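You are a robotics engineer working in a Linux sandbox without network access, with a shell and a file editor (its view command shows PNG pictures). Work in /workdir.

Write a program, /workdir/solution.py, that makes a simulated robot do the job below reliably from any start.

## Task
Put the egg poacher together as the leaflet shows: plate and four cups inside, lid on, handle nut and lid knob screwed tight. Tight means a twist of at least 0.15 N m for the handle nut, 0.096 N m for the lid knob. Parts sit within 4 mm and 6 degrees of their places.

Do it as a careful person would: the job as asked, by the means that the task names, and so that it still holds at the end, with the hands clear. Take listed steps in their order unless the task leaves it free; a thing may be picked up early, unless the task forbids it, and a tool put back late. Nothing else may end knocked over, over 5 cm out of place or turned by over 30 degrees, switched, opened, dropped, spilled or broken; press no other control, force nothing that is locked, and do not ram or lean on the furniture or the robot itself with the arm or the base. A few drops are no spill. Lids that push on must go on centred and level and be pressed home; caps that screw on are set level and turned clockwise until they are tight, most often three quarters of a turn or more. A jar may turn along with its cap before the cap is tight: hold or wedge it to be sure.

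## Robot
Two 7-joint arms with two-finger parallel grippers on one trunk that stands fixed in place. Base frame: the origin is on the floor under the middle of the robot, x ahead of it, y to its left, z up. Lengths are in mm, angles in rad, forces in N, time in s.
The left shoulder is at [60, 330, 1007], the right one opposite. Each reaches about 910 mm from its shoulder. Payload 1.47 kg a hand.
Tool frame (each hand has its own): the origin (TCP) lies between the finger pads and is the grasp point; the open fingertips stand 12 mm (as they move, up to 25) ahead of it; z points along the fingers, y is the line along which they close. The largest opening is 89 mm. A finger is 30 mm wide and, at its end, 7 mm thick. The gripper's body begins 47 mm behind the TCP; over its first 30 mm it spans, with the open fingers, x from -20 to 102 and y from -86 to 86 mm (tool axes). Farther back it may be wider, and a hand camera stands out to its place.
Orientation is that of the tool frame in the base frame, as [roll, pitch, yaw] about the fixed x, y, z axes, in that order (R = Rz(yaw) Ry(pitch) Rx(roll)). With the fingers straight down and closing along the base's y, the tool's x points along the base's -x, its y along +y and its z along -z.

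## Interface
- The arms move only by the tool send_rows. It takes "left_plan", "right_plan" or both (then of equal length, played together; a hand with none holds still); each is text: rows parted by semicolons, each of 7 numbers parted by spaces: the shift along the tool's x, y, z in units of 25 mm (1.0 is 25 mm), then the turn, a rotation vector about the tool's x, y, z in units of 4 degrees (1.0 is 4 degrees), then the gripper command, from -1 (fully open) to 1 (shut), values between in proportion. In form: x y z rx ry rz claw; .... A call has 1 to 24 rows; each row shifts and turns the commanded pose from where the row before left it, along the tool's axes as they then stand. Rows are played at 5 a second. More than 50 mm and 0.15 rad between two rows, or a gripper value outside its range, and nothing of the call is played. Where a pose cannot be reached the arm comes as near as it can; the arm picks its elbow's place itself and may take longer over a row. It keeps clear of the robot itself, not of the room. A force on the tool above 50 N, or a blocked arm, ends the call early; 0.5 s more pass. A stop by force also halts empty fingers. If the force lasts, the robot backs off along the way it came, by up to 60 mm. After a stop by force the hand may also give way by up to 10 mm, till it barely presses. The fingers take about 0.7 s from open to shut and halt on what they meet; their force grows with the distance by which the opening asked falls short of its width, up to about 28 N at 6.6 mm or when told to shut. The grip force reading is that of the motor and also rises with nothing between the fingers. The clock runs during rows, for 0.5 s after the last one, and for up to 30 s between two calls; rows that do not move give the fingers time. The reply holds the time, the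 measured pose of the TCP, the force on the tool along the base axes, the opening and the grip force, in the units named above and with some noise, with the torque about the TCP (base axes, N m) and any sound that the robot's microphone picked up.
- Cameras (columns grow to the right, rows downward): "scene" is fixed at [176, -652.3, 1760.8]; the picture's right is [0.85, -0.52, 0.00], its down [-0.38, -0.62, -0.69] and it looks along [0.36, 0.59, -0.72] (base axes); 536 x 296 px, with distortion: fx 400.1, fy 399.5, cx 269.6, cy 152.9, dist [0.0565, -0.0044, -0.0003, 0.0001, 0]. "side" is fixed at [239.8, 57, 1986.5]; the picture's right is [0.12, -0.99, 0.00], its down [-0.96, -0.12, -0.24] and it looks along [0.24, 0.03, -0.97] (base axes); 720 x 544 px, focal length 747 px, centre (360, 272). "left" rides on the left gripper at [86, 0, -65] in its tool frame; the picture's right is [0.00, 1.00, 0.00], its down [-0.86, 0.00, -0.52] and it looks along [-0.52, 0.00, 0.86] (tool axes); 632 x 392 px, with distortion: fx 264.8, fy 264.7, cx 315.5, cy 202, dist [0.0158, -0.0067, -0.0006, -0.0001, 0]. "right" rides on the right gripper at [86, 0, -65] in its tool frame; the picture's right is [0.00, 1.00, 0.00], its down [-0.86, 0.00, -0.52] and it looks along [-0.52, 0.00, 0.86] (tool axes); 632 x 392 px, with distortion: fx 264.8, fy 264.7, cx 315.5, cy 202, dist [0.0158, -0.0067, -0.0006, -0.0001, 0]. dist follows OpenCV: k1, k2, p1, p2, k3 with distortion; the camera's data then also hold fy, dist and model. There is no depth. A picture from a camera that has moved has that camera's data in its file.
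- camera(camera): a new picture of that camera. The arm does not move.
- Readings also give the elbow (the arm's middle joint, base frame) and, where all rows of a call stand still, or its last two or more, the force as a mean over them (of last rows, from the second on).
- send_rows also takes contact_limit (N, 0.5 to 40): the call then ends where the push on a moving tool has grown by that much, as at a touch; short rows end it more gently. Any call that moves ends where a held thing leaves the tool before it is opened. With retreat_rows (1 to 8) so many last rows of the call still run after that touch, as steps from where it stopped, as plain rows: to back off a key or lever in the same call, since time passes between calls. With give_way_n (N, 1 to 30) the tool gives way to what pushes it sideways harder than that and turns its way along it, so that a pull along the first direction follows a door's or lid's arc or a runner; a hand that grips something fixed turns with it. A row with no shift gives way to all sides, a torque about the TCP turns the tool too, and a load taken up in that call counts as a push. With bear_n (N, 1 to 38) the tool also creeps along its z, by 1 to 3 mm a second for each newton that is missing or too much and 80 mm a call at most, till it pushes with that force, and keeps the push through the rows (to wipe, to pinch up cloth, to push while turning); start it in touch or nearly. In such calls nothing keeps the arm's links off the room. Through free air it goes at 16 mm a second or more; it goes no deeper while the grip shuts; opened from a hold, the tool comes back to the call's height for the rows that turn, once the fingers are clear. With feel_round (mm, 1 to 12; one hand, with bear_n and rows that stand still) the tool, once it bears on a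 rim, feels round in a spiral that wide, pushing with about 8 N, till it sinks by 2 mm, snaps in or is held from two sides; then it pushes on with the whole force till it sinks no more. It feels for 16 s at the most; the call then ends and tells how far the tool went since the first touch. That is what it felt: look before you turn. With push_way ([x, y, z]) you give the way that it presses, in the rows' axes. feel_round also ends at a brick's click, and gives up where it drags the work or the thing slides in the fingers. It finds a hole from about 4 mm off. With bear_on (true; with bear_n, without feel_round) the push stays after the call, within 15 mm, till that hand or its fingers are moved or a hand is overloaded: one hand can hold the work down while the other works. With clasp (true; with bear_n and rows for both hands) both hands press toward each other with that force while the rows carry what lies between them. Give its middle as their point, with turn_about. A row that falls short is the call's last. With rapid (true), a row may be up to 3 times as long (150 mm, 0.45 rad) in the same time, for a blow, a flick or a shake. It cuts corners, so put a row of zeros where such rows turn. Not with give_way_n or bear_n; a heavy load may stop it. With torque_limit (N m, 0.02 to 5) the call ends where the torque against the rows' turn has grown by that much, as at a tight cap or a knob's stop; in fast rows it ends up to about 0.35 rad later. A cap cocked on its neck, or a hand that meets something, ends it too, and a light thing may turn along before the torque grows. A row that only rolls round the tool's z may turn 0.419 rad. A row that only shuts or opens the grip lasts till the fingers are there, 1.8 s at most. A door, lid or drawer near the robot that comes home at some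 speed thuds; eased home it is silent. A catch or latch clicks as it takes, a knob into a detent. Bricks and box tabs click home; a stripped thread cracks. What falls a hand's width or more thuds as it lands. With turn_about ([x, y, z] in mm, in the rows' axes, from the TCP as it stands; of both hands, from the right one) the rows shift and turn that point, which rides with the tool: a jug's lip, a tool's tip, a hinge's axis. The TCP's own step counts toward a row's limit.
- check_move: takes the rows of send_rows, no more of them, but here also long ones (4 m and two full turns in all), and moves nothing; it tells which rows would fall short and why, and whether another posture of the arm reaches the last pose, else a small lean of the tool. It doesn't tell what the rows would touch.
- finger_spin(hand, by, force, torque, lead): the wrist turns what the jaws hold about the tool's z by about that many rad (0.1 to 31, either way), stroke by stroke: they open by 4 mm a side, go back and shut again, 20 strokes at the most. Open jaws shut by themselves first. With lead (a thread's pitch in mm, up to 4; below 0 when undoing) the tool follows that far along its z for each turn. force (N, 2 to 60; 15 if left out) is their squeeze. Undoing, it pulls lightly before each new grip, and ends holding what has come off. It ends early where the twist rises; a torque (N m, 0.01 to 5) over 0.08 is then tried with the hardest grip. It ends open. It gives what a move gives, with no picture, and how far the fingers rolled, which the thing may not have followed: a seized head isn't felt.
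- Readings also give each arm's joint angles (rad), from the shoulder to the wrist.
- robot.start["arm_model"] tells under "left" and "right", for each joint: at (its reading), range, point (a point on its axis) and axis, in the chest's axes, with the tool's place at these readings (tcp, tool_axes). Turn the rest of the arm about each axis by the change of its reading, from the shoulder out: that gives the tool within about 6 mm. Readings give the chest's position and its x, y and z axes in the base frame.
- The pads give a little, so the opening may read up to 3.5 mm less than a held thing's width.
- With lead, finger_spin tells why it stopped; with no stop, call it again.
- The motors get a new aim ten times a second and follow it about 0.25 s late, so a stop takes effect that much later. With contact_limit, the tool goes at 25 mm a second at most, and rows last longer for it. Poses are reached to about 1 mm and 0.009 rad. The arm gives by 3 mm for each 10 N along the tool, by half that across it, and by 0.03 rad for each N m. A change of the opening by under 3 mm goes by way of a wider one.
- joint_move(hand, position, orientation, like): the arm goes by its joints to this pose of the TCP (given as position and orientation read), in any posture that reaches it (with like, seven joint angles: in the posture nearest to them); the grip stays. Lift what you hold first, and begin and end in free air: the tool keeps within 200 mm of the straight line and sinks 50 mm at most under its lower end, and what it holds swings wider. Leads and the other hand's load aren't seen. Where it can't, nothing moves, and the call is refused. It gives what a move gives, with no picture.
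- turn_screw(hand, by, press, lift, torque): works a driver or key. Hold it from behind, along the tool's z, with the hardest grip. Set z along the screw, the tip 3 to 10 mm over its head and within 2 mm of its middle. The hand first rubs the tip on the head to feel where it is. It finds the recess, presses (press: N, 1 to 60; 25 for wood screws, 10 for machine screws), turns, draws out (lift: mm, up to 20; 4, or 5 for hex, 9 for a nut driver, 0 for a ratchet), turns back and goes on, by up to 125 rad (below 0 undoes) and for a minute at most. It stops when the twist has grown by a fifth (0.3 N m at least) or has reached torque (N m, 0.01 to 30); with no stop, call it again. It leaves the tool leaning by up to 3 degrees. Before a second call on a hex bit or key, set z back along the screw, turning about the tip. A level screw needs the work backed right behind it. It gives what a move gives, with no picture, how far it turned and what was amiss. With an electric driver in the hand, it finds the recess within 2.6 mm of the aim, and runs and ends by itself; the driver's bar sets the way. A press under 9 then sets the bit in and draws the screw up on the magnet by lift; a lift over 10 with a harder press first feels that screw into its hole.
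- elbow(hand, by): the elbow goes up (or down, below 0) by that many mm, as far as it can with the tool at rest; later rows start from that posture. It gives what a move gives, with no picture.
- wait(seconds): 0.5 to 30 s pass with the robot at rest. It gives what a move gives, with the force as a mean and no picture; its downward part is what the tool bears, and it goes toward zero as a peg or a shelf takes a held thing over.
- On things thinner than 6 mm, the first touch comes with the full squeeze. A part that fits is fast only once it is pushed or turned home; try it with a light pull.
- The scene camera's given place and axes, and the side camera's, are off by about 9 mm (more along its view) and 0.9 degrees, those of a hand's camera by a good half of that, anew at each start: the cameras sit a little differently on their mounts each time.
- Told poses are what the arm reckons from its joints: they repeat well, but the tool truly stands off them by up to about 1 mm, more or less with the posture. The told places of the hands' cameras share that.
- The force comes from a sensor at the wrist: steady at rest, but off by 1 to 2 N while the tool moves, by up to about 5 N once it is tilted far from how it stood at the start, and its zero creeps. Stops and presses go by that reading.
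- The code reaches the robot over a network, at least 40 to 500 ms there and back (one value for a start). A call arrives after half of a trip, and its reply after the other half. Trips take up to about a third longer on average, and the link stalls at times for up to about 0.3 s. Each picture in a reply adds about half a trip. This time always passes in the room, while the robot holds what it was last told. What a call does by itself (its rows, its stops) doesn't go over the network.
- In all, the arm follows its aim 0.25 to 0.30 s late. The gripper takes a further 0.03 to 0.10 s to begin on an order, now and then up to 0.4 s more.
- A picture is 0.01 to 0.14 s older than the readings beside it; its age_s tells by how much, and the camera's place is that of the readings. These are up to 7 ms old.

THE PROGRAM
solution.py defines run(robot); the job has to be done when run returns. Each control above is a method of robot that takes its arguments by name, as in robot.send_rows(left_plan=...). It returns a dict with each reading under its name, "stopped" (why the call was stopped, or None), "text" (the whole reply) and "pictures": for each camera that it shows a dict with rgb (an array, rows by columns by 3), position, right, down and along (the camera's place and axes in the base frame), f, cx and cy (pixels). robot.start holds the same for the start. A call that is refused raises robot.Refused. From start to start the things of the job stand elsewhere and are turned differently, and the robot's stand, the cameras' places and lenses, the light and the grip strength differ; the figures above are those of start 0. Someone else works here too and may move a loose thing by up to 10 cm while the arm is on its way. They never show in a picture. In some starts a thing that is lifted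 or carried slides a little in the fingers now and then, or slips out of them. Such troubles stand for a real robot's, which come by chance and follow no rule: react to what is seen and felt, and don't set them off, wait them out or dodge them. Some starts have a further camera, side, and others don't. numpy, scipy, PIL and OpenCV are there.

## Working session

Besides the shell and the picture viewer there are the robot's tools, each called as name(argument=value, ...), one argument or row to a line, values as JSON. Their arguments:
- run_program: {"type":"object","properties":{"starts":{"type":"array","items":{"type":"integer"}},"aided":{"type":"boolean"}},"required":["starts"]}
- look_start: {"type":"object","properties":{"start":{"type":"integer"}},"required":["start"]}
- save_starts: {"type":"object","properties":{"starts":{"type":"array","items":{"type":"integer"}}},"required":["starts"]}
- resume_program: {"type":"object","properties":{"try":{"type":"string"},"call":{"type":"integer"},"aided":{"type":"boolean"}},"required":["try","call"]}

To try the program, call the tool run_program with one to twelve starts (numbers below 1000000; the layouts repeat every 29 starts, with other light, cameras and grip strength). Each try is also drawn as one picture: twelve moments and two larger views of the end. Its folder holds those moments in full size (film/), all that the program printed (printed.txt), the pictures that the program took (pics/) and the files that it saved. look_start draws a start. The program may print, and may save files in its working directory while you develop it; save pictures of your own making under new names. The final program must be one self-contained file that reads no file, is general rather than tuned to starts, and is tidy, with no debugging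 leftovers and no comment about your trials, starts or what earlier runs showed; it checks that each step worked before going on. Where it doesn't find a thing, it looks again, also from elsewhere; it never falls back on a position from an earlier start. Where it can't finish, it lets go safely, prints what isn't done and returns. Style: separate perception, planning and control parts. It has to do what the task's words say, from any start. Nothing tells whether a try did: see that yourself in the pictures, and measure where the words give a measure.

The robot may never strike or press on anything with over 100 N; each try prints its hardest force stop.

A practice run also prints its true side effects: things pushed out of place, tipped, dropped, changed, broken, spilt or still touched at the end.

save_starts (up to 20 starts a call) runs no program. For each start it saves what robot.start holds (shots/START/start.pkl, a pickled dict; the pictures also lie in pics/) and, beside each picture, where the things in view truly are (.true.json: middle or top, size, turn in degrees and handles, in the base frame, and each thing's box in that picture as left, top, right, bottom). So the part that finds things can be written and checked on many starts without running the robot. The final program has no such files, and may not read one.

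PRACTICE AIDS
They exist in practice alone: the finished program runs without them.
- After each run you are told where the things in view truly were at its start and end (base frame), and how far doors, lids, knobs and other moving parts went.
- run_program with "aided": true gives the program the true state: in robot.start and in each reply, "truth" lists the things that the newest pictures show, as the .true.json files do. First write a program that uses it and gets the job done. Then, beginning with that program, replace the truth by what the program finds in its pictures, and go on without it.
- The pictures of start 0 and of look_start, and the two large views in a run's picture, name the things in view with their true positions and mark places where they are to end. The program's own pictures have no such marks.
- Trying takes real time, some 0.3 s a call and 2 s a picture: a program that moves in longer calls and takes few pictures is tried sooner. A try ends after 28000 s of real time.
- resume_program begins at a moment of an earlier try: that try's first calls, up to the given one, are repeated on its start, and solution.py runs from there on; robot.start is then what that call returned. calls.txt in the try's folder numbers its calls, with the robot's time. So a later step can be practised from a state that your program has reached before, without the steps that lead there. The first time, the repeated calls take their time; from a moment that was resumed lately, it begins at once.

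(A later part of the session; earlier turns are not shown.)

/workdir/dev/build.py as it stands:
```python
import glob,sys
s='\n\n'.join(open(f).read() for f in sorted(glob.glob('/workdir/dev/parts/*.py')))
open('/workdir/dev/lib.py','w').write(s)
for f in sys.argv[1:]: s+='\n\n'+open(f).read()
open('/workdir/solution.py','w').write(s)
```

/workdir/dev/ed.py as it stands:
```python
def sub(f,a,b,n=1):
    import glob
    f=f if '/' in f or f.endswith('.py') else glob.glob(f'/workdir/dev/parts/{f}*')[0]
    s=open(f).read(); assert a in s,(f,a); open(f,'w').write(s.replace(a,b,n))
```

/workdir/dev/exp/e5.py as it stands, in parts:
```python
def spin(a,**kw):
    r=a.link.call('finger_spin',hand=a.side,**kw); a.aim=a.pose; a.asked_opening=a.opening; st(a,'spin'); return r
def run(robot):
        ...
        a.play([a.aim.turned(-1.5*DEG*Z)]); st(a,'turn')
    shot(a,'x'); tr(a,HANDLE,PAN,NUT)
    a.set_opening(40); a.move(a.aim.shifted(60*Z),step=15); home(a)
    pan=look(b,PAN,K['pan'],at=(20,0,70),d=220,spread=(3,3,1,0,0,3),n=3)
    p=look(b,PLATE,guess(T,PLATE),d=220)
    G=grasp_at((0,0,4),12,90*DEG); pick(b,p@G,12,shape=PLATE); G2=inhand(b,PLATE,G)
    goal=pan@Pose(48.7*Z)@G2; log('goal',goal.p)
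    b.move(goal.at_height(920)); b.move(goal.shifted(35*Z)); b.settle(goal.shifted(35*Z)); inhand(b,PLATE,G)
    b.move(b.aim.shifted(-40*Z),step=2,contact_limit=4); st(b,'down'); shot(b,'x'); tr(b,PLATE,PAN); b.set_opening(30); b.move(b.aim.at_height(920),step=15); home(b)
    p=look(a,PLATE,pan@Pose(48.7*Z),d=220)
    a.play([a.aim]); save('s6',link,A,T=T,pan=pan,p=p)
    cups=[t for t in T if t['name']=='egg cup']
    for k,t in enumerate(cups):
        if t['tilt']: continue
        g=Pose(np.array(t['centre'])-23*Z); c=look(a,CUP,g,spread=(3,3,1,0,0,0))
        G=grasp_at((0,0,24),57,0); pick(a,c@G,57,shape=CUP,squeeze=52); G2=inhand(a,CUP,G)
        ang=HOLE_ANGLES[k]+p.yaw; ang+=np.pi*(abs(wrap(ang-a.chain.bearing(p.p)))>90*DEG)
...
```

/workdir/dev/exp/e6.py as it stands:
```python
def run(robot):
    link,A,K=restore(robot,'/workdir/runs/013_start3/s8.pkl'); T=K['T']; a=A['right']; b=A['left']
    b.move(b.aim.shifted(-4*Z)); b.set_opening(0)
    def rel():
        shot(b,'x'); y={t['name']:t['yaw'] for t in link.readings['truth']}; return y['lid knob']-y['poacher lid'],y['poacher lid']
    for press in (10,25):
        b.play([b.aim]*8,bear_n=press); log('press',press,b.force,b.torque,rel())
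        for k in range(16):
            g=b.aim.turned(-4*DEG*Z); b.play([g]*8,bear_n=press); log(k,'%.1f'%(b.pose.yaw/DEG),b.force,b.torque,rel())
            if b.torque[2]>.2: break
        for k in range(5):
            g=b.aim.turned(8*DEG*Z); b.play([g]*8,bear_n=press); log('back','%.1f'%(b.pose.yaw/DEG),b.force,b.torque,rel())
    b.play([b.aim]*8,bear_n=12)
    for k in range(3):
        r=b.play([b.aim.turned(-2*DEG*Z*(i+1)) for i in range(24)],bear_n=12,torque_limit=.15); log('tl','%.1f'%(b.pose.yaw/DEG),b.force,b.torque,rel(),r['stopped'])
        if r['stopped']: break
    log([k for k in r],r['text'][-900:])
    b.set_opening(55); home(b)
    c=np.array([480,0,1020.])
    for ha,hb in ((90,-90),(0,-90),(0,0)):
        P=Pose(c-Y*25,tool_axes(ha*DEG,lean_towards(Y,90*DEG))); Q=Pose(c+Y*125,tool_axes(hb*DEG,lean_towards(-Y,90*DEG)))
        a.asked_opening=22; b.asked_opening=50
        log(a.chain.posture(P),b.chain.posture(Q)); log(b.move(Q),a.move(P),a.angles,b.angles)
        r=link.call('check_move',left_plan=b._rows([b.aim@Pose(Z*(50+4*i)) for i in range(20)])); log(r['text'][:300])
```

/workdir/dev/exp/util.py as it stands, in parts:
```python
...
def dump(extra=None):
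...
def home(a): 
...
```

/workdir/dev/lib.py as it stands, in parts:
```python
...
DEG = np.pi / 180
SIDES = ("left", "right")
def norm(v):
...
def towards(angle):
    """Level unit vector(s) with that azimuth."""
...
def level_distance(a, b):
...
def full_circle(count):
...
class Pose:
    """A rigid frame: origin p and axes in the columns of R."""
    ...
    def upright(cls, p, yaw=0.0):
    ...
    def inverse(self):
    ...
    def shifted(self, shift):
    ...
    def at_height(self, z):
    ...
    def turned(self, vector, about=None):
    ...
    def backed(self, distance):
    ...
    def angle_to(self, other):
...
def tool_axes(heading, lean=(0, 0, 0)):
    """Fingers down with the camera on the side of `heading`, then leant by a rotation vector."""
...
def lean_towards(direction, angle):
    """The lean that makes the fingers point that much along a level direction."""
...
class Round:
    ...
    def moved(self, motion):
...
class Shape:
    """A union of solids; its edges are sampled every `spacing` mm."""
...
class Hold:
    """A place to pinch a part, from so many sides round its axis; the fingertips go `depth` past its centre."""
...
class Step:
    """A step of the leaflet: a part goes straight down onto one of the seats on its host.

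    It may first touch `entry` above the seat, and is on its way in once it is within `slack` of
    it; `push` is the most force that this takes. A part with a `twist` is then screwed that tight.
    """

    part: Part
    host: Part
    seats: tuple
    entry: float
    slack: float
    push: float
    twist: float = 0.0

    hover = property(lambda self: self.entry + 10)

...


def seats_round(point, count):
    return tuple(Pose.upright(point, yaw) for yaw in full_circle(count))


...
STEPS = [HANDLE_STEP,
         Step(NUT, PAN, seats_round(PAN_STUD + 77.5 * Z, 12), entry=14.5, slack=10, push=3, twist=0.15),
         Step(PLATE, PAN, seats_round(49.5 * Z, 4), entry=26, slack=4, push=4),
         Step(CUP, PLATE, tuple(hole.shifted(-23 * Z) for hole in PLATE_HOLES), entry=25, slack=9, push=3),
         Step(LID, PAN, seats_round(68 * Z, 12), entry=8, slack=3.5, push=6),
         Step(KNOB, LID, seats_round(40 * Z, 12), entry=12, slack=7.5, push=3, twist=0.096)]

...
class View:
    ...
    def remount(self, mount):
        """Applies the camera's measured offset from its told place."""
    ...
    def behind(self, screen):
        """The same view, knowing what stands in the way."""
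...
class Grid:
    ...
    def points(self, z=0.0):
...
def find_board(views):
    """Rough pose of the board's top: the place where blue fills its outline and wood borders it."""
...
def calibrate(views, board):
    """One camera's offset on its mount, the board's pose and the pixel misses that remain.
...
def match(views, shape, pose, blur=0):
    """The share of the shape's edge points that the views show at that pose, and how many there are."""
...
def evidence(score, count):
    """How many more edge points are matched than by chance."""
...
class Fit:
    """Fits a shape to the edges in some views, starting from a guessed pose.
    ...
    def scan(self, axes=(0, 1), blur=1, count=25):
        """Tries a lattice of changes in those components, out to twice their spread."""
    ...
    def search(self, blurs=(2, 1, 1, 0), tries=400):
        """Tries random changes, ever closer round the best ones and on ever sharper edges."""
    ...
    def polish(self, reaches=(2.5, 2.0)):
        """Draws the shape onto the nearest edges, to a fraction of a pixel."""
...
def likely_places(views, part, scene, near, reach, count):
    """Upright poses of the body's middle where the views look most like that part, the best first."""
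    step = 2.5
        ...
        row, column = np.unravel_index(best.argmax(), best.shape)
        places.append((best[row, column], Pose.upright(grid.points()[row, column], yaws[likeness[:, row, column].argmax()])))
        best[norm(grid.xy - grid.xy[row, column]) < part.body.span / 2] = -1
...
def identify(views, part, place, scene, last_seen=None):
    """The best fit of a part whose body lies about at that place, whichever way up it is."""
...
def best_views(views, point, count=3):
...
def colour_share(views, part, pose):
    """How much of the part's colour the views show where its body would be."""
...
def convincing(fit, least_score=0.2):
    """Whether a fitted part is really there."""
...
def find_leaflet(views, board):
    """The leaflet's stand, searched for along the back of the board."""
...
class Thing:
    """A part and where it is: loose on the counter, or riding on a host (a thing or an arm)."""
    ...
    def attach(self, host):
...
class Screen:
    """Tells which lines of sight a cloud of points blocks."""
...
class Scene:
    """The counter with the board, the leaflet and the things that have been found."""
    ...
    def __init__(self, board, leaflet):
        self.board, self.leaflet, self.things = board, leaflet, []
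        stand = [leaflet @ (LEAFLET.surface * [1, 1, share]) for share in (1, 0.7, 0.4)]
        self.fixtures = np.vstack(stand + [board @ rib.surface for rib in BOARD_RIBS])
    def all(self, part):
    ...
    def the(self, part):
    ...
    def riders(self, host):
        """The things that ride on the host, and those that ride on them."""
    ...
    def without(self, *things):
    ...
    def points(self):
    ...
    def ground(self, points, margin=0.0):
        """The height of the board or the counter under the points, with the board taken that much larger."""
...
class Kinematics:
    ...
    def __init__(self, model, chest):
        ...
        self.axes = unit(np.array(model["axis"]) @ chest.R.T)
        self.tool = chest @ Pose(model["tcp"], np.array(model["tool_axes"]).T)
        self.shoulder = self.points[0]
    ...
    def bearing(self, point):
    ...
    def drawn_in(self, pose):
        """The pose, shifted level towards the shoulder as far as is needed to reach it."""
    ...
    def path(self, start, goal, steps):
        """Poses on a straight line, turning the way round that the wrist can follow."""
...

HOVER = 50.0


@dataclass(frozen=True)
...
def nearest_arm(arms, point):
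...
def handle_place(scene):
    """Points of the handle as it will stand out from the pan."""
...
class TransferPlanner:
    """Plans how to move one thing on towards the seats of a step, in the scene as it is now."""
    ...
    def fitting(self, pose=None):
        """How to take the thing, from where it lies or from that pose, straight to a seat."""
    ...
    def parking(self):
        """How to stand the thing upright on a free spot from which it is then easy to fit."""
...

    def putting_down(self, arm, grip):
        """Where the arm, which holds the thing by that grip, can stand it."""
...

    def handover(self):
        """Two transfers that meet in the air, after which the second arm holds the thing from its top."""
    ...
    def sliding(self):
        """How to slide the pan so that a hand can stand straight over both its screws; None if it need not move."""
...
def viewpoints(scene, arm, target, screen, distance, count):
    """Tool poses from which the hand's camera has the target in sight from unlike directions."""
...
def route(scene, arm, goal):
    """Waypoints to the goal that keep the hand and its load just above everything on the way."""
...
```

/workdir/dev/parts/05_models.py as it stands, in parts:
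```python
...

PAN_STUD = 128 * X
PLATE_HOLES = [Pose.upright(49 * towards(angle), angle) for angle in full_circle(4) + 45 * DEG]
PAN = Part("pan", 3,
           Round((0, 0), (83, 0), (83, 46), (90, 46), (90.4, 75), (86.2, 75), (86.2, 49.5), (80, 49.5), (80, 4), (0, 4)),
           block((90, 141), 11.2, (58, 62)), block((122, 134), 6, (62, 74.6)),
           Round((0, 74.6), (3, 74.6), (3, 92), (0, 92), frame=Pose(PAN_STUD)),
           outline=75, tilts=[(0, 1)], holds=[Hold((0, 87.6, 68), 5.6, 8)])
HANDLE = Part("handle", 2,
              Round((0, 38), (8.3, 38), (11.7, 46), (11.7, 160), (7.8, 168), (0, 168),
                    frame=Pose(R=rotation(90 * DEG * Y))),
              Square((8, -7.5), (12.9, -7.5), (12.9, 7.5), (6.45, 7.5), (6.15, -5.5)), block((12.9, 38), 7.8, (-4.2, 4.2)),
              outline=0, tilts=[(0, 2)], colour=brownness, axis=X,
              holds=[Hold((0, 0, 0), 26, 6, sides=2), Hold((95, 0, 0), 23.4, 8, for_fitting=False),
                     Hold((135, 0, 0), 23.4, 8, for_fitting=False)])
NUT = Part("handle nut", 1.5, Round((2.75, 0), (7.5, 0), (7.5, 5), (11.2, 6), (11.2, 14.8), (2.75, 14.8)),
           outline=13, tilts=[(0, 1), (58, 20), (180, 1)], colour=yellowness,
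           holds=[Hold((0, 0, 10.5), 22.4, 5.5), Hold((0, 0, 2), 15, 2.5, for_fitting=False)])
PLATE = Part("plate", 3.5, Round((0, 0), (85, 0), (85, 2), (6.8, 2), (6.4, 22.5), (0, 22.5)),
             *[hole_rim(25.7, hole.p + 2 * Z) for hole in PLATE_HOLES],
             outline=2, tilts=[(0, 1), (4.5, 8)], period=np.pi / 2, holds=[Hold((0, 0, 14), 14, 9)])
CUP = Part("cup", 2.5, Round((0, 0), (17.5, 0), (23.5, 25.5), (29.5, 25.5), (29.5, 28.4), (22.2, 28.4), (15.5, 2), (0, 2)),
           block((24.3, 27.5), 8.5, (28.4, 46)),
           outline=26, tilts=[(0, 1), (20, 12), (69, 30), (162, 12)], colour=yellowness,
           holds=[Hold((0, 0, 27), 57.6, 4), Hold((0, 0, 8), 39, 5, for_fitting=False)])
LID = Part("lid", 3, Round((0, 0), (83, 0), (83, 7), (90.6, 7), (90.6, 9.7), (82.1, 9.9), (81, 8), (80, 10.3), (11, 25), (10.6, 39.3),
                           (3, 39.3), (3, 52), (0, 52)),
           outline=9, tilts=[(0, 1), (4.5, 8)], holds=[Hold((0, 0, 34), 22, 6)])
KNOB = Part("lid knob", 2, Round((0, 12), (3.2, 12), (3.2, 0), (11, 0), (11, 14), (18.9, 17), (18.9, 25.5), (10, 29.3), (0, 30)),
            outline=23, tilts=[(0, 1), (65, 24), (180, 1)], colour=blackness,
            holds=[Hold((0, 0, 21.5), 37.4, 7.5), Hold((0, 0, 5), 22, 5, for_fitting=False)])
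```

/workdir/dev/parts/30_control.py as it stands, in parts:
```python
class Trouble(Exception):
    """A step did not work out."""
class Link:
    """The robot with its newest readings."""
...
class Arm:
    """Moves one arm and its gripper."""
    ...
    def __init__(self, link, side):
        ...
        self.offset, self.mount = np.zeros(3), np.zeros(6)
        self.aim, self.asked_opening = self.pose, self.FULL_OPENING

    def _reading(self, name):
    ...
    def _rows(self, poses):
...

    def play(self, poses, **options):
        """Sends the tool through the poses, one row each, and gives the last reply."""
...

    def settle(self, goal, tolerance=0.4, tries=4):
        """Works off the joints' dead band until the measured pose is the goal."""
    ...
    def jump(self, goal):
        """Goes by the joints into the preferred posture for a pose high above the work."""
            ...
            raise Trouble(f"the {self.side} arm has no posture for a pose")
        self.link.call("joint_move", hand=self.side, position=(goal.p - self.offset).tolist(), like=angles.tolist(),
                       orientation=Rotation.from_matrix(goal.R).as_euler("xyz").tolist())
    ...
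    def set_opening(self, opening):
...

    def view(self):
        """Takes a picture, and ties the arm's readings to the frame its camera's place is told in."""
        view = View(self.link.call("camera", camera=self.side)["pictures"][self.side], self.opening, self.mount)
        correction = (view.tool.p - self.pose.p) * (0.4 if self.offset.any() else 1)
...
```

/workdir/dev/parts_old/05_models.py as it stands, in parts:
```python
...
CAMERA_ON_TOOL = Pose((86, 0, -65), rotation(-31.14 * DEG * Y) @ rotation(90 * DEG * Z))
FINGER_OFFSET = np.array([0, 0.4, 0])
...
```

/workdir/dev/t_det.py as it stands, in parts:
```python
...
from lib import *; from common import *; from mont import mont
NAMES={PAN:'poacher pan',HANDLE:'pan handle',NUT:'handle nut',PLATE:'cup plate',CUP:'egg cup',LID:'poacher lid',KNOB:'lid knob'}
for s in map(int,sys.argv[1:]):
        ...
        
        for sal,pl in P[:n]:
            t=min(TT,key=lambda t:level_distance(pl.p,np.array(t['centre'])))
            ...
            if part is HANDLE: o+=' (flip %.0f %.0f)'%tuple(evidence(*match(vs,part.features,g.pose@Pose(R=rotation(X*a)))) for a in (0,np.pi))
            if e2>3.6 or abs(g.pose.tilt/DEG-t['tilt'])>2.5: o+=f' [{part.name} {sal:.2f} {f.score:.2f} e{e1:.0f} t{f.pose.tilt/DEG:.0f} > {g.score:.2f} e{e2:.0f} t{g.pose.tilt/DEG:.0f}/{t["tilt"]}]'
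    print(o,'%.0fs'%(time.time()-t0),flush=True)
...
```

```bash
cd /workdir/dev; export OMP_NUM_THREADS=1 OPENBLAS_NUM_THREADS=1; python3 - <<'E'
from ed import sub
sub('22','HOVER = 50.0\n','HOVER = 50.0\nDEAD_END = 20.0\n')
sub('05','Hold((0, 0, 27), 57.6, 4), Hold((0, 0, 8), 39, 5, for_fitting=False)','Hold((0, 0, 27), 57.6, 4, squeeze=6), Hold((0, 0, 8), 39, 5, for_fitting=False)')
sub('07','''this takes. A part with a `twist` is then screwed that tight.''','''this takes. A part with a `thread` is then screwed down
    by that length and tightened with the `twist` (N m).''')
sub('07','    twist: float = 0.0\n','    thread: float = 0.0\n    twist: float = 0.0\n')
sub('07','push=3, twist=0.15','push=3, thread=6.5, twist=0.21'); sub('07','push=3, twist=0.096','push=3, thread=3, twist=0.14')
sub('07','''

def seats_round''','''
    def misfit(self, local):
        """How far (mm, rad) a pose in the host's frame is from the nearest seat."""
        misses = [(norm(local.p - seat.p), local.angle_to(seat) if self.part.features else local.tilt) for seat in self.seats]
        return min(misses, key=lambda miss: miss[0] + 10 * miss[1])


def seats_round''')
s=open('parts/30_control.py').read()
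a=s.index('    def play'); b=s.index('    def settle')
s=s[:a]+'''    def can_follow(self, poses):
        rows = self._rows(poses[::-(len(poses) // 24 + 1)][::-1])
        return "every row is in reach" in self.link.call("check_move", **{f"{self.side}_plan": rows})["text"]

    def play(self, poses, **options):
        """Sends the tool through the poses, one row each; tells whether it got to the last."""
        for i in range(0, len(poses), 24):
            batch = poses[i:i + 24]
            reply = self.link.call("send_rows", **{f"{self.side}_plan": self._rows(batch)}, **options)
            self.aim = batch[-1]
            if reply["stopped"] or "out of reach" in reply["text"]:
                self.aim = self.pose
                return False
        return True

    def through(self, waypoints, step=35.0, turn_step=0.14):
        """Poses, a row apart, along straight lines through the waypoints, with a pause at each."""
        poses = []
        for start, goal in zip([self.aim] + waypoints, waypoints):
            fine = [start] + self.chain.path(start, goal, 12)
            turn = 12 * max(a.angle_to(b) for a, b in zip(fine, fine[1:]))
            steps = int(np.ceil(max(norm(goal.p - start.p) / step, turn / turn_step, 1)))
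            poses += self.chain.path(start, goal, steps) + [goal]
        return poses

    def move(self, goal, step=35.0, **options):
        return self.play(self.through([goal], step), **options)

'''+s[b:]
s=s.replace('''    def view(self):''','''    def spin(self, **arguments):
        """Rolls what the jaws hold; gives how far they rolled and why they stopped, if they did."""
        reply = self.link.call("finger_spin", hand=self.side, **arguments)
        self.aim, self.asked_opening = self.pose, self.opening
        return reply["fingers rolled"], reply["stopped"]

    def view(self):''')
s=s.replace('''        self.aim, self.asked_opening = self.pose, self.FULL_OPENING
''','''        self.aim, self.asked_opening, self.grip = self.pose, self.FULL_OPENING, None
        self.outward = np.sign(self.chain.shoulder[1]) * Y
        self.home = Pose(390 * X + 520 * self.outward + 1040 * Z, tool_axes(0))
''')
open('parts/30_control.py','w').write(s)
sub('20','''        self.tool = chest @''','''        self.tool = chest @''')
E
cat > parts/16_track.py <<'E'
SEARCH_ORDER = (PAN, PLATE, LID, CUP, HANDLE, KNOB, NUT)
WHOLE_COUNTER = np.array([355, 590, 0])


def fit_at(views, part, place, scene, last_seen=None):
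    """Identifies a part in those of the views that show its place best."""
    nearest = best_views(views, place.at_height(scene.ground(place.p) + part.box[1, 2]).p, 6 if part is PAN else 3)
    return identify(nearest or views[:1], part, place, scene, last_seen)


def read_scene(views, board):
    """Everything on the counter, as views from high above show it."""
    scene = Scene(board, find_leaflet(views, board).pose)
    for part in SEARCH_ORDER:
        count = len(PLATE_HOLES) if part is CUP else 1
        for place in likely_places(views, part, scene, scene.middle, WHOLE_COUNTER, count):
            scene.things.append(Thing(part, fit_at(views, part, place, scene).pose))
    return scene


def unobstructed(views, scene, *things):
    """The views, knowing that all but these things may stand in the way."""
    screen = Screen(scene.without(*things).points)
    return [view.behind(screen) for view in views]


def refind(views, scene, thing):
    """The best fit of a loose thing at or near the place where it was last seen, or None."""
    views, others = unobstructed(views, scene, thing), scene.without(thing)
    fits = [identify(views, thing.part, Pose.upright(thing.middle, thing.pose.yaw), others, thing.pose)]
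    if not convincing(fits[0], 0.36):
        fits += [fit_at(views, thing.part, place, others) for place in likely_places(views, thing.part, others, thing.middle, 170, 2)]
    return max(filter(convincing, fits), key=lambda fit: fit.score, default=None)


def track(views, scene, thing, spread, frame=None):
    """Fits a thing again from about where it is thought to be."""
    return Fit(unobstructed(views, scene, thing), thing.part, thing.pose, spread, frame).search().polish()


def assembly_fit(views, scene, spread, pose=None):
    """A fit, not yet run, of the pan with all that is on it as one shape."""
    pan = scene.the(PAN)
    members = [pan] + scene.riders(pan)
    shape = Shape(3, *(solid.moved(pan.pose.inverse() @ member.pose) for member in members for solid in member.part.solids))
    return Fit(unobstructed(views, scene, *members), shape, pose or pan.pose, spread, Pose((pose or pan.pose).p))


def refind_assembly(views, scene):
    """The pose of the pan with all that is on it, also after it has been pushed or turned."""
    pan = scene.the(PAN)
    fits = [assembly_fit(views, scene, (4, 4, 0.4, 0, 0, 5)).scan(blur=2).scan((5,)).search().polish()]
    if fits[0].score < 0.27:
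        others = scene.without(pan, *scene.riders(pan))
        for place in likely_places(views, PAN, others, pan.pose.p, 260, 2):
            wide = assembly_fit(views, scene, (2, 2, 0.4, 0, 0, 2))
            poses = [Pose.upright(place.at_height(scene.ground(place.p, 60)).p, yaw) for yaw in full_circle(90)]
            pose = max(poses, key=lambda pose: evidence(*match(wide.views, wide.shape, pose, 2)))
            fits.append(assembly_fit(views, scene, (2, 2, 0.4, 0, 0, 2), pose).search().polish())
    return max(fits, key=lambda fit: fit.score)
E
python3 - <<'E'
from ed import sub
sub('12','places.append((best[row, column], Pose.upright(grid.points()[row, column], yaws[likeness[:, row, column].argmax()])))','places.append(Pose.upright(grid.points()[row, column], yaws[likeness[:, row, column].argmax()]))')
sub('15','''        stand = [''','''        self.middle = board @ np.append(self.AREA.mean(0), 0)
        stand = [''')
sub('t_det.py','for sal,pl in P[:n]:','for pl in P[:n]:'); sub('t_det.py','{sal:.2f} ','')
E
cat > parts/32_look.py <<'E'
class Mover:
    """Takes the arms across the scene, with the idle one out of the way."""

    def __init__(self, scene, arms):
        self.scene, self.arms = scene, arms

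    def travel(self, arm, goal, alone=True):
        for other in self.arms:
            if alone and other is not arm:
                self.go_home(other)
        for tangled in (False, True):
            if tangled:
                arm.move(arm.chain.drawn_in(arm.aim.at_height(arm.home.p[2])))
                arm.jump(arm.home)
            poses = arm.through(route(self.scene, arm, goal))
            if tangled or arm.can_follow(poses):
                arrived = arm.play(poses)
                self.check_load(arm)
                if norm(arm.pose.p - goal.p) > 2 or arm.pose.angle_to(goal) > DEG:
                    arm.aim = arm.pose
                    arrived = arrived and arm.move(goal)
                if arrived:
                    return
        raise Trouble(f"the {arm.side} arm did not get where it was sent")

    def go_home(self, arm):
        if norm(arm.pose.p - arm.home.p) > 20:
            self.travel(arm, arm.home, alone=False)

    def check_load(self, arm):
        for thing in self.scene.riders(arm):
            if arm.opening < arm.grip.hold.width - 4.5:
                thing.attach(None)
                raise Trouble(f"the {thing.part.name} slipped out of the fingers")


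def survey(arms):
    """Looks over the counter with both hands, measuring how their cameras sit on the way."""
    views, boards, looking_down = [], [], tool_axes(0, lean_towards(X, 31 * DEG))
    for arm in arms:
        arm.move(arm.aim.at_height(1130))
    for arm in arms:
        arm.jump(Pose(610 * X + 290 * arm.outward + 1220 * Z, looking_down) @ Pose(-CAMERA_ON_TOOL.p))
        arm.play([arm.aim])
        views.append(arm.view())
    rough = find_board(views)
    for arm, overview in zip(arms, views[:]):
        place, round_views = (rough.p - 50 * X + 300 * arm.outward + 250 * Z), []
        for twist in np.array([-130, -45, 45, 130]) * DEG:
            arm.move(Pose(place, tool_axes(arm.chain.bearing(place) + twist)))
            round_views.append(arm.view())
        arm.mount, board, _ = calibrate(round_views, rough)
        overview.remount(arm.mount)
        arm.move(arm.home)
        views += round_views
        boards.append(board)
    return read_scene(views, Pose.upright(np.mean([board.p for board in boards], 0), np.mean([board.yaw for board in boards])))


class Lookout:
    """Takes the cameras to where they are needed, and keeps the scene up to date."""

    def __init__(self, scene, arms, mover):
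        self.scene, self.arms, self.mover = scene, arms, mover
        self.assembly_seen_by, self.searches = None, 0

    def _views(self, arm, target, subjects, distance, count):
        views, screen = [], Screen(self.scene.without(*subjects).points)
        arm.asked_opening = arm.FULL_OPENING
        for tool in viewpoints(self.scene, arm, target, screen, distance, count):
            self.mover.travel(arm, tool)
            views.append(arm.view())
        return views

    def _look_closely(self, thing):
        """Follows a loose thing up from where it was last seen until it is in the middle of the views."""
        part = thing.part
        for _ in range(3):
            expected = thing.middle
            target = thing.pose @ (30 * X) if part is HANDLE else expected
            views = self._views(nearest_arm(self.arms, target), target, [thing], 140 + 0.8 * part.box[1, 1], 3)
            fit = refind(views, self.scene, thing) if views else None
            if fit is None:
                return False
            thing.pose = fit.pose
            if level_distance(thing.middle, expected) < 35:
                return True
        return False

    def _search(self, thing):
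        """Looks over the whole counter, each time from elsewhere; gives the likeliest poses of the thing."""
        self.searches += 1
        views, others = [], self.scene.without(thing)
        for arm, (x, y) in itertools.product(self.arms, ((-140, 340), (60, 170))):
            target = self.scene.board.p + x * X + y * arm.outward + 70 * towards(2.4 * self.searches)
            views += self._views(arm, target, self.scene.things, 330, 2)
        views = unobstructed(views, self.scene, thing)
        fits = [fit_at(views, thing.part, place, others)
                for place in likely_places(views, thing.part, others, self.scene.middle, WHOLE_COUNTER, 3)]
        return [fit.pose for fit in fits if convincing(fit, 0.15)]

    def locate(self, thing):
        """Finds how a loose thing lies, also if it has been moved or has fallen."""
        if self._look_closely(thing):
            return
        for _ in range(2):
            for thing.pose in self._search(thing):
                if self._look_closely(thing):
                    return
        raise Trouble(f"the {thing.part.name} was not found")

    def confirm(self, arm, thing, spread=(1.5, 1.5, 0.2, 0.3, 0.3, 1.5)):
        """Checks in one picture that a thing is still there, and corrects its pose."""
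        fit = track([arm.view()], self.scene, thing, spread)
        if fit.count > 30:
            if not convincing(fit):
                raise Trouble(f"the {thing.part.name} is not where it was")
            thing.pose = fit.pose

    def in_hand(self, arm, thing):
        """Measures how a thing sits between the fingers; gives the view."""
        view = arm.view()
        fit = track([view], self.scene, thing, (1.5, 0.3, 1.5, 0.3, 3, 0.3), Pose(thing.pose @ arm.grip.hold.centre, arm.pose.R))
        if not convincing(fit):
            raise Trouble(f"the {thing.part.name} has shifted too far in the fingers")
        thing.pose = fit.pose
        return view

    def measure_assembly(self, arm, target):
        """Measures where the pan stands, with a close look at that point of it; gives the views."""
        pan = self.scene.the(PAN)
        local = pan.pose.inverse() @ target
        for distance in (185, 300, 185, 185):
            target = pan.pose @ local
            views = self._views(arm, target, [pan] + self.scene.riders(pan), distance, 3)
            fit = refind_assembly(views, self.scene)
            if fit.score > 0.2:
                pan.pose = fit.pose
                if distance < 200 and level_distance(pan.pose @ local, target) < 40:
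                    self.assembly_seen_by = arm
                    return views
        raise Trouble("the pan was not found")
E
cat > parts/34_skills.py <<'E'
class Hands:
    """Picks things up, puts them down, seats them and screws them on."""

    PECKS = np.vstack([0 * X, 1.3 * towards(full_circle(6)), 2.6 * towards(full_circle(10))])

    def __init__(self, scene, mover, lookout):
        self.scene, self.mover, self.lookout = scene, mover, lookout

    def grasp(self, thing, plan):
        arm, grip, handed = plan.arm, plan.grip, isinstance(thing.host, Arm)
        arm.asked_opening = grip.hold.width + plan.gap
        self.mover.travel(arm, (thing.pose @ grip.pose).backed(HOVER), alone=not handed)
        for back in (12, 0):
            self.lookout.confirm(arm, thing, *[np.full(6, 1.5)] * handed)
            tool = (thing.pose @ grip.pose).backed(back)
            if not arm.move(tool, step=5 if back else 2, contact_limit=4):
                arm.move(arm.aim.backed(1.0))
                if norm(arm.pose.p - tool.p) > 4:
                    raise Trouble(f"the hand met something on its way to the {thing.part.name}")
        arm.settle(tool.at_height(arm.aim.p[2]))
        if abs(arm.set_opening(max(grip.hold.width - grip.hold.squeeze, 0)) - grip.hold.width) > 4:
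            arm.set_opening(grip.hold.width + plan.gap)
            raise Trouble(f"the fingers did not close on the {thing.part.name}")
        arm.grip = grip
        thing.attach(arm)
        thing.local = thing.local.shifted((FINGER_OFFSET - thing.local @ grip.hold.centre) * Y)

    def pick(self, thing, plan):
        self.grasp(thing, plan)
        plan.arm.move(plan.arm.chain.drawn_in(plan.arm.aim.shifted(25 * Z)), step=8)

    def release(self, arm, thing, host=None):
        """Lets go, and draws the hand back along its fingers."""
        thing.attach(host)
        arm.set_opening(arm.grip.hold.width + 7)
        arm.move(arm.aim.backed(HOVER), step=12)

    def put_down(self, arm, thing, goal):
        tool = goal @ arm.grip.pose
        self.mover.travel(arm, tool.shifted(20 * Z))
        arm.move(tool.shifted(-4 * Z), step=1.5, contact_limit=3)
        self.mover.check_load(arm)
        self.release(arm, thing)
        thing.pose = goal

    def hand_over(self, thing, giving, taking):
        self.pick(thing, giving)
        self.mover.travel(giving.arm, giving.goal @ giving.grip.pose)
        self.lookout.in_hand(giving.arm, thing)
        self.mover.travel(taking.arm, (thing.pose @ taking.grip.pose).backed(2 * HOVER), alone=False)
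        self.grasp(thing, taking)
        giving.arm.set_opening(giving.grip.hold.width + 16)
        giving.arm.move(giving.arm.aim.backed(2 * HOVER), step=15)

    def slide(self, thing, plan):
        self.grasp(thing, plan)
        plan.arm.move(plan.arm.aim.shifted((plan.goal.p - thing.pose.p) * [1, 1, 0]), step=4, contact_limit=15)
        pose = Pose.upright(thing.pose.at_height(plan.goal.p[2]).p, thing.pose.yaw)
        self.release(plan.arm, thing)
        thing.pose = pose

    def seat(self, thing, plan, step):
        """Brings a held thing over its seat and lowers it in, trying beside the spot where it catches."""
        arm = plan.arm
        self.mover.travel(arm, (plan.goal @ plan.grip.pose).shifted(step.hover * Z))
        self.lookout.in_hand(arm, thing)
        tool = plan.goal @ thing.local.inverse()
        if step.thread:
            tool = plan.goal @ Pose(R=plan.grip.pose.R) @ Pose(-thing.local.p)
        height = step.entry + 1
        for nudge in self.PECKS:
            above = tool.shifted(nudge + (height + 2.5) * Z)
            arm.play(arm.through([arm.aim.at_height(max(arm.aim.p[2], above.p[2])), above], step=5))
            arm.settle(above)
            if arm.move(arm.aim.at_height(tool.p[2] - 6), step=1.2, contact_limit=step.push):
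                raise Trouble(f"the {thing.part.name} did not meet its seat")
            self.mover.check_load(arm)
            height = arm.pose.p[2] - tool.p[2]
            if height < step.slack:
                return
        raise Trouble(f"the {thing.part.name} would not go in")

    def screw(self, thing, plan, step):
        """Runs a part that sits on its stud down the thread, and tightens it."""
        arm, width = plan.arm, plan.grip.hold.width
        thing.attach(self.scene.the(step.host))
        thing.pose = Pose.upright(thing.pose.p, thing.pose.yaw).at_height(plan.goal.p[2] + step.thread)
        arm.set_opening(width + 9)
        self.lookout.confirm(arm, thing, (0.7, 0.7, 0.2, 0.3, 0.3, 0))
        arm.move(thing.pose @ plan.grip.pose, step=2)
        arm.settle(thing.pose @ plan.grip.pose)
        thing.pose = thing.pose.shifted(-step.thread * Z)
        left = 2 * np.pi * (step.thread / THREAD_PITCH + (1.6 if step.part is NUT else 0.2))
        while left > 0.5:
            rolled, stop = arm.spin(by=min(left, 20.0), lead=THREAD_PITCH, torque=step.twist)
            left -= max(rolled, 1.0)
            if stop and "torque asked for" in stop:
                break
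            if stop:
                raise Trouble(f"the {thing.part.name} could not be turned: {stop}")
        else:
            if step.part is NUT:
                raise Trouble("the handle nut did not come tight")
            self._tighten_pressing(arm, thing.pose @ plan.grip.pose, width, step.twist)
        arm.move(arm.chain.drawn_in(arm.aim.backed(30)), step=12)

    def _tighten_pressing(self, arm, tool, width, twist):
        """Turns the knob while pressing on it, which keeps the lid from turning along."""
        start = Pose(tool.p, tool_axes(arm.chain.bearing(tool.p) + 90 * DEG))
        for _ in range(4):
            arm.move(start)
            arm.settle(start)
            free = arm.torque[2]
            arm.set_opening(0)
            arm.play([arm.aim] * 6, bear_n=13)
            for _ in range(3):
                arm.play([arm.aim.turned(-2.5 * DEG * row * Z) for row in range(1, 25)], bear_n=13, torque_limit=twist)
                tight = arm.torque[2] - free > 0.85 * twist
                if tight:
                    break
            arm.set_opening(width + 9)
            arm.aim = arm.pose
            if tight:
                return
        raise Trouble("the lid knob did not come tight")
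E
sed -i 's/^PAN_STUD = 128 \* X/PAN_STUD, THREAD_PITCH = 128 * X, 1.0/' parts/05_models.py
cat > parts/40_job.py <<'E'
# ======================================================================================
# The job
# ======================================================================================

class Job:
    """Follows the leaflet, checking each step and trying it again if need be."""

    ATTEMPTS = 8

    def __init__(self, robot):
        link = Link(robot)
        self.arms = [Arm(link, side) for side in SIDES]
        self.scene = survey(self.arms)
        self.mover = Mover(self.scene, self.arms)
        self.lookout = Lookout(self.scene, self.arms, self.mover)
        self.hands = Hands(self.scene, self.mover, self.lookout)

    def assemble(self):
        self._persist(self._prepare)
        for step in STEPS:
            for _ in self.scene.all(step.part):
                self._persist(self._fit, step)

    def _persist(self, action, *arguments):
        for attempts_left in reversed(range(self.ATTEMPTS)):
            try:
                self.empty_hands()
                return action(*arguments)
            except Trouble as trouble:
                self.lookout.assembly_seen_by = None
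                if not attempts_left:
                    raise
                print(f"Trying again: {trouble}.")

    def empty_hands(self):
        for arm in self.arms:
            for thing in self.scene.riders(arm):
                self._put_down(arm, thing)

    def _planner(self, thing, step=None):
        return TransferPlanner(self.scene, self.arms, thing, step)

    def _prepare(self):
        """Draws the pan within reach, and clears the place under its handle."""
        pan = self.scene.the(PAN)
        stud = pan.pose @ (PAN_STUD + 70 * Z)
        self.lookout.measure_assembly(nearest_arm(self.arms, stud), stud)
        plan = self._planner(pan).sliding()
        if plan:
            self.lookout.assembly_seen_by = None
            self.hands.slide(pan, plan)
        for thing in self.scene.without(pan, self.scene.the(HANDLE)).things:
            if cKDTree(handle_place(self.scene)[:, :2]).query(thing.points[:, :2])[0].min() < 10:
                self.lookout.locate(thing)
                self._park(thing)

    def _put_down(self, arm, thing, step=None):
        goal = self._planner(thing, step).putting_down(arm, arm.grip)
        if goal is None:
            raise Trouble(f"there is no place to put the {thing.part.name} down")
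        self.hands.put_down(arm, thing, goal)

    def _park(self, thing, step=None):
        """Stands a thing upright on a free spot, by way of the other hand if it lies too far over."""
        planner = self._planner(thing, step)
        plan = planner.parking()
        if plan:
            self.hands.pick(thing, plan)
            self.hands.put_down(plan.arm, thing, plan.goal)
            return
        plans = planner.handover()
        if plans is None:
            raise Trouble(f"no way was found to take the {thing.part.name}")
        self.hands.hand_over(thing, *plans)
        self._put_down(plans[1].arm, thing, step)

    def _plan_fitting(self, thing, step):
        """Finds the thing and a way to fit it, parking it first where that makes it easier."""
        for most_cost in (4, DEAD_END, DEAD_END):
            self.lookout.locate(thing)
            plan = self._planner(thing, step).fitting()
            if plan and plan.cost < most_cost:
                return plan
            self._park(thing, step)
        raise Trouble(f"no way was found to fit the {thing.part.name}")

    def _fit(self, step):
        host = self.scene.the(step.host)
        thing = min((thing for thing in self.scene.all(step.part) if thing.host is not host),
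                    key=lambda thing: level_distance(thing.middle, host.middle))
        plan = self._plan_fitting(thing, step)
        if self.lookout.assembly_seen_by is not plan.arm:
            seat = host.pose.inverse() @ plan.goal
            self.lookout.measure_assembly(plan.arm, plan.goal.p)
            plan.goal = host.pose @ seat
        self.hands.pick(thing, plan)
        self.hands.seat(thing, plan, step)
        if step.thread:
            self.hands.screw(thing, plan, step)
        else:
            self.hands.release(plan.arm, thing, host)
            thing.pose = plan.goal
        self._check(thing, plan, step)

    def _check(self, thing, plan, step):
        views = self.lookout.measure_assembly(plan.arm, plan.goal.p)
        fit = track(views, self.scene, thing, (1.5, 1.5, 1.5, 3, 3, 3), thing.pose)
        thing.pose = fit.pose
        shift, turn = step.misfit(thing.local)
        if not convincing(fit) or shift > 3.5 or turn > (10 if step.part is HANDLE else 5) * DEG:
            thing.attach(None)
            raise Trouble(f"the {thing.part.name} does not sit right")


def run(robot):
    job = Job(robot)
    try:
        job.assemble()
    except Trouble as trouble:
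        print(f"Not finished: {trouble}.")
    for arm in job.arms:
        job.mover.go_home(arm)
E
cat > exp/trace.py <<'E'
import pickle, time, traceback, os
np.set_printoptions(suppress=True,precision=1,linewidth=250)
LOG=open('log.txt','w'); NC=[0]; NP=[0]; LINK=[None]; SHOTS=[]; TRUTH={}; DEPTH=[0]; JOB=[None]
def log(*a): print(f'{NC[0]:4d}/{NP[0]:3d}'+' '*DEPTH[0],*a,file=LOG,flush=True)
NAMES={PAN:'poacher pan',HANDLE:'pan handle',NUT:'handle nut',PLATE:'cup plate',CUP:'egg cup',LID:'poacher lid',KNOB:'lid knob'}
def ps(p): return f'{p.p} y{p.yaw/DEG:.0f} t{p.tilt/DEG:.1f}'
def vs_truth(part,pose):
    T=[t for t in LINK[0].readings.get('truth',[]) if t['name']==NAMES[part]]; m=pose@part.middle
    if not T: return ''
    t=min(T,key=lambda t:norm(m-t['centre'])); return f"| err {m-t['centre']} y{t['yaw']:.0f} t{t['tilt']:.0f}"
def show(v):
    if isinstance(v,Fit): return f'fit {ps(v.pose)} s{v.score:.2f} n{v.count} ch{v.change[:3]}{v.change[3:]/DEG} '+((f'c{colour_share(v.views,v.shape,v.pose):.2f} ' if v.shape.colour else '')+vs_truth(v.shape,v.pose) if v.shape in NAMES else vs_truth(PAN,v.pose))
    if isinstance(v,Transfer):
        t=v.goal@v.grip.pose; return f'<{v.arm.side} c{v.cost:.1f} gap{v.gap} w{v.grip.hold.width} g{v.grip.pose.p} lean{180-t.tilt/DEG:.0f} tw{v.arm.chain.twist(t)/DEG:.0f} -> {ps(v.goal)}>'
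    if isinstance(v,Thing): return v.part.name
    if isinstance(v,Step): return 'step '+v.part.name
    if isinstance(v,Arm): return v.side
    if isinstance(v,Pose): return ps(v)
    return ''
_call=Link.call
def call(self,control,**kw):
    LINK[0]=self; r=_call(self,control,**kw); NC[0]+=1
    side=kw.get('hand') or kw.get('camera') or ('left' if 'left_plan' in kw else 'right')
    if control=='camera': self.last=r['pictures'][side]; NP[0]+=1
    elif control=='check_move':
        if 'every row is in reach' not in r['text']: log('  CHECK',r['text'][:200].replace('\n',' '))
    elif r['stopped'] or control in('finger_spin','joint_move') or 'bear_n' in kw or 'out of reach' in r['text']:
        log('  .',control,{k:v for k,v in kw.items() if k in('by','contact_limit','bear_n')},str(r['stopped'])[:90],'OUT OF REACH'*('out of reach' in r['text']),r.get('fingers rolled',''),'p',np.array(r[side+'_position']),'F',r[side+'_ft_force'],'Tz',r[side+'_wrist_torque'][2],'op',r[side+'_opening'])
    for l in r['text'].split('\n'):
        if 'sound' in l or 'heard' in l: log('  SOUND',l[:150])
    return r
Link.call=call
def state(job):
    sc=job.scene; idx=lambda h: None if h is None else (h.side if isinstance(h,Arm) else sc.things.index(h))
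    return dict(board=sc.board.matrix,leaflet=sc.leaflet.matrix,things=[(t.part.name,t.pose.matrix,idx(t.host)) for t in sc.things])
_view=Arm.view
def view(self):
    v=_view(self); p=dict(self.link.last); p['rgb']=cv2.imencode('.png',p['rgb'])[1]
    p.update(opening=self.opening,side=self.side,mount=self.mount,truth=self.link.readings.get('truth'),state=state(JOB[0]) if JOB[0] else None,n=NP[0],tool=self.pose.matrix)
    pickle.dump(p,open('views.pkl','ab')); return v
Arm.view=view
def trace(owner,name,after=None,before=True):
    f=getattr(owner,name) if owner else globals()[name]
    def g(*a,**k):
        head=name+' '+' '.join(filter(None,map(show,a)))
        if before: log(head)
        DEPTH[0]+=1; t0=time.process_time()
        try: r=f(*a,**k)
        except Trouble as e:
            if not hasattr(e,'seen'): log('TROUBLE',e); e.seen=1
            raise
        finally: DEPTH[0]-=1
        dt=time.process_time()-t0
        if after or not before: log(' =',head if not before else name,show(r) or ('None' if r is None and not after else ''),after(*a) if after else '','%.0fs'%dt if dt>6 else '')
        return r
    setattr(owner,name,g) if owner else globals().update({name:g})
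for n in ('refind','track','refind_assembly'): trace(None,n,before=False)
for n in ('locate','_search'): trace(Lookout,n)
for n in ('put_down','hand_over','slide','screw'): trace(Hands,n)
trace(Hands,'grasp',lambda s,t,p:f'op {p.arm.opening} local {(p.grip.pose@t.local).p}')
trace(Hands,'seat',lambda s,t,p,st:f'at {t.pose.p-p.goal.p} F {p.arm.force}',before=False)
for n in ('parking','handover','putting_down'): trace(TransferPlanner,n,before=False)
trace(Job,'_check',lambda s,t,p,st:'misfit %.1f %.1f'%(st.misfit(t.local)[0],st.misfit(t.local)[1]/DEG),before=False)
_persist=Job._persist
def persist(self,action,*a):
    JOB[0]=self; link=self.arms[0].link
    if action.__name__=='_prepare':
        log('board',ps(self.scene.board),[a.offset for a in self.arms])
        for t in self.scene.things: log('  ',t.part.name,ps(t.pose))
    self.arms[0].play([self.arms[0].aim])
    pickle.dump(dict(state(self),readings={k:v for k,v in link.readings.items() if k!='pictures'},arms=[(a.offset,a.mount,a.aim.matrix,a.asked_opening) for a in self.arms],n=NC[0],np=NP[0]),open(f'state{NC[0]}.pkl','wb'))
    log('=====',action.__name__,*map(show,a),'t=%.0f'%link.readings['time']); return _persist(self,action,*a)
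Job._persist=persist
_run=run
def run(robot):
    try: _run(robot)
    except Exception: log(traceback.format_exc()); print(traceback.format_exc()[-600:])
    log('END t=%.0f cpu=%.0f'%(LINK[0].readings['time'],time.process_time()))
E
python3 build.py exp/trace.py; python3 -c "import lib"
```

```text
(no output)
```

run_program(
  starts=[9],
  aided=true,
)

```text
start 9: the program ran to its end; ended at 1032 s after 483 calls; force stops 0; side effects: none; picture: runs/016_start9/film.png
truly, at the start (base frame, mm): pan handle middle [647.0, -262.0, 762.0], turned -4.0 degrees; cup plate middle [540.0, 248.0, 761.0], turned -90.0 degrees; egg cup middle [724.0, -149.0, 773.0], turned -45.0 degrees; egg cup middle [423.0, -85.0, 763.0], turned -107.0 degrees; egg cup middle [531.0, -189.0, 773.0], turned 126.0 degrees; egg cup middle [650.0, -364.0, 763.0], turned 43.0 degrees; poacher lid middle [649.0, 402.0, 776.0], turned -90.0 degrees; handle nut middle [463.0, -248.0, 757.0], turned -140.0 degrees; lid knob middle [463.0, 445.0, 765.0], turned -13.0 degrees; poacher pan middle [595.0, 29.0, 796.0], turned -90.0 degrees; blue prep board middle [595.0, 80.0, 751.0], turned -90.0 degrees
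truly, at the end (base frame, mm): pan handle middle [591.0, -152.0, 820.0], turned -92.0 degrees; cup plate middle [599.0, 53.0, 811.0], turned -94.0 degrees; egg cup middle [632.0, 17.0, 800.0], turned -137.0 degrees; egg cup middle [636.0, 86.0, 800.0], turned -48.0 degrees; egg cup middle [563.0, 20.0, 800.0], turned 132.0 degrees; egg cup middle [567.0, 90.0, 800.0], turned 41.0 degrees; poacher lid middle [599.0, 53.0, 844.0], turned 152.0 degrees; handle nut middle [593.0, -75.0, 835.0], turned -132.0 degrees; lid knob middle [599.0, 53.0, 873.0], turned -134.0 degrees; poacher pan middle [597.0, 27.0, 796.0], turned -92.0 degrees; blue prep board middle [595.0, 80.0, 751.0], turned -90.0 degrees; poacher leaflet middle [875.0, 80.0, 873.0], turned -90.0 degrees
Trying again: the lid knob did not come tight.
^^^^^^^
  File "solution.py", line 2014, in persist
    log('=====',action.__name__,*map(show,a),'t=%.0f'%link.readings['time']); return _persist(self,action,*a)
                                                                                     ~~~~~~~~^^^^^^^^^^^^^^^^
  File "solution.py", line 1846, in _persist
    return action(*arguments)
  File "solution.py", line 1907, in _fit
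    thing = min((thing for thing in self.scene.all(step.part) if thing.host is not host),
                key=lambda thing: level_distance(thing.middle, host.middle))
ValueError: min() iterable argument is empty
```

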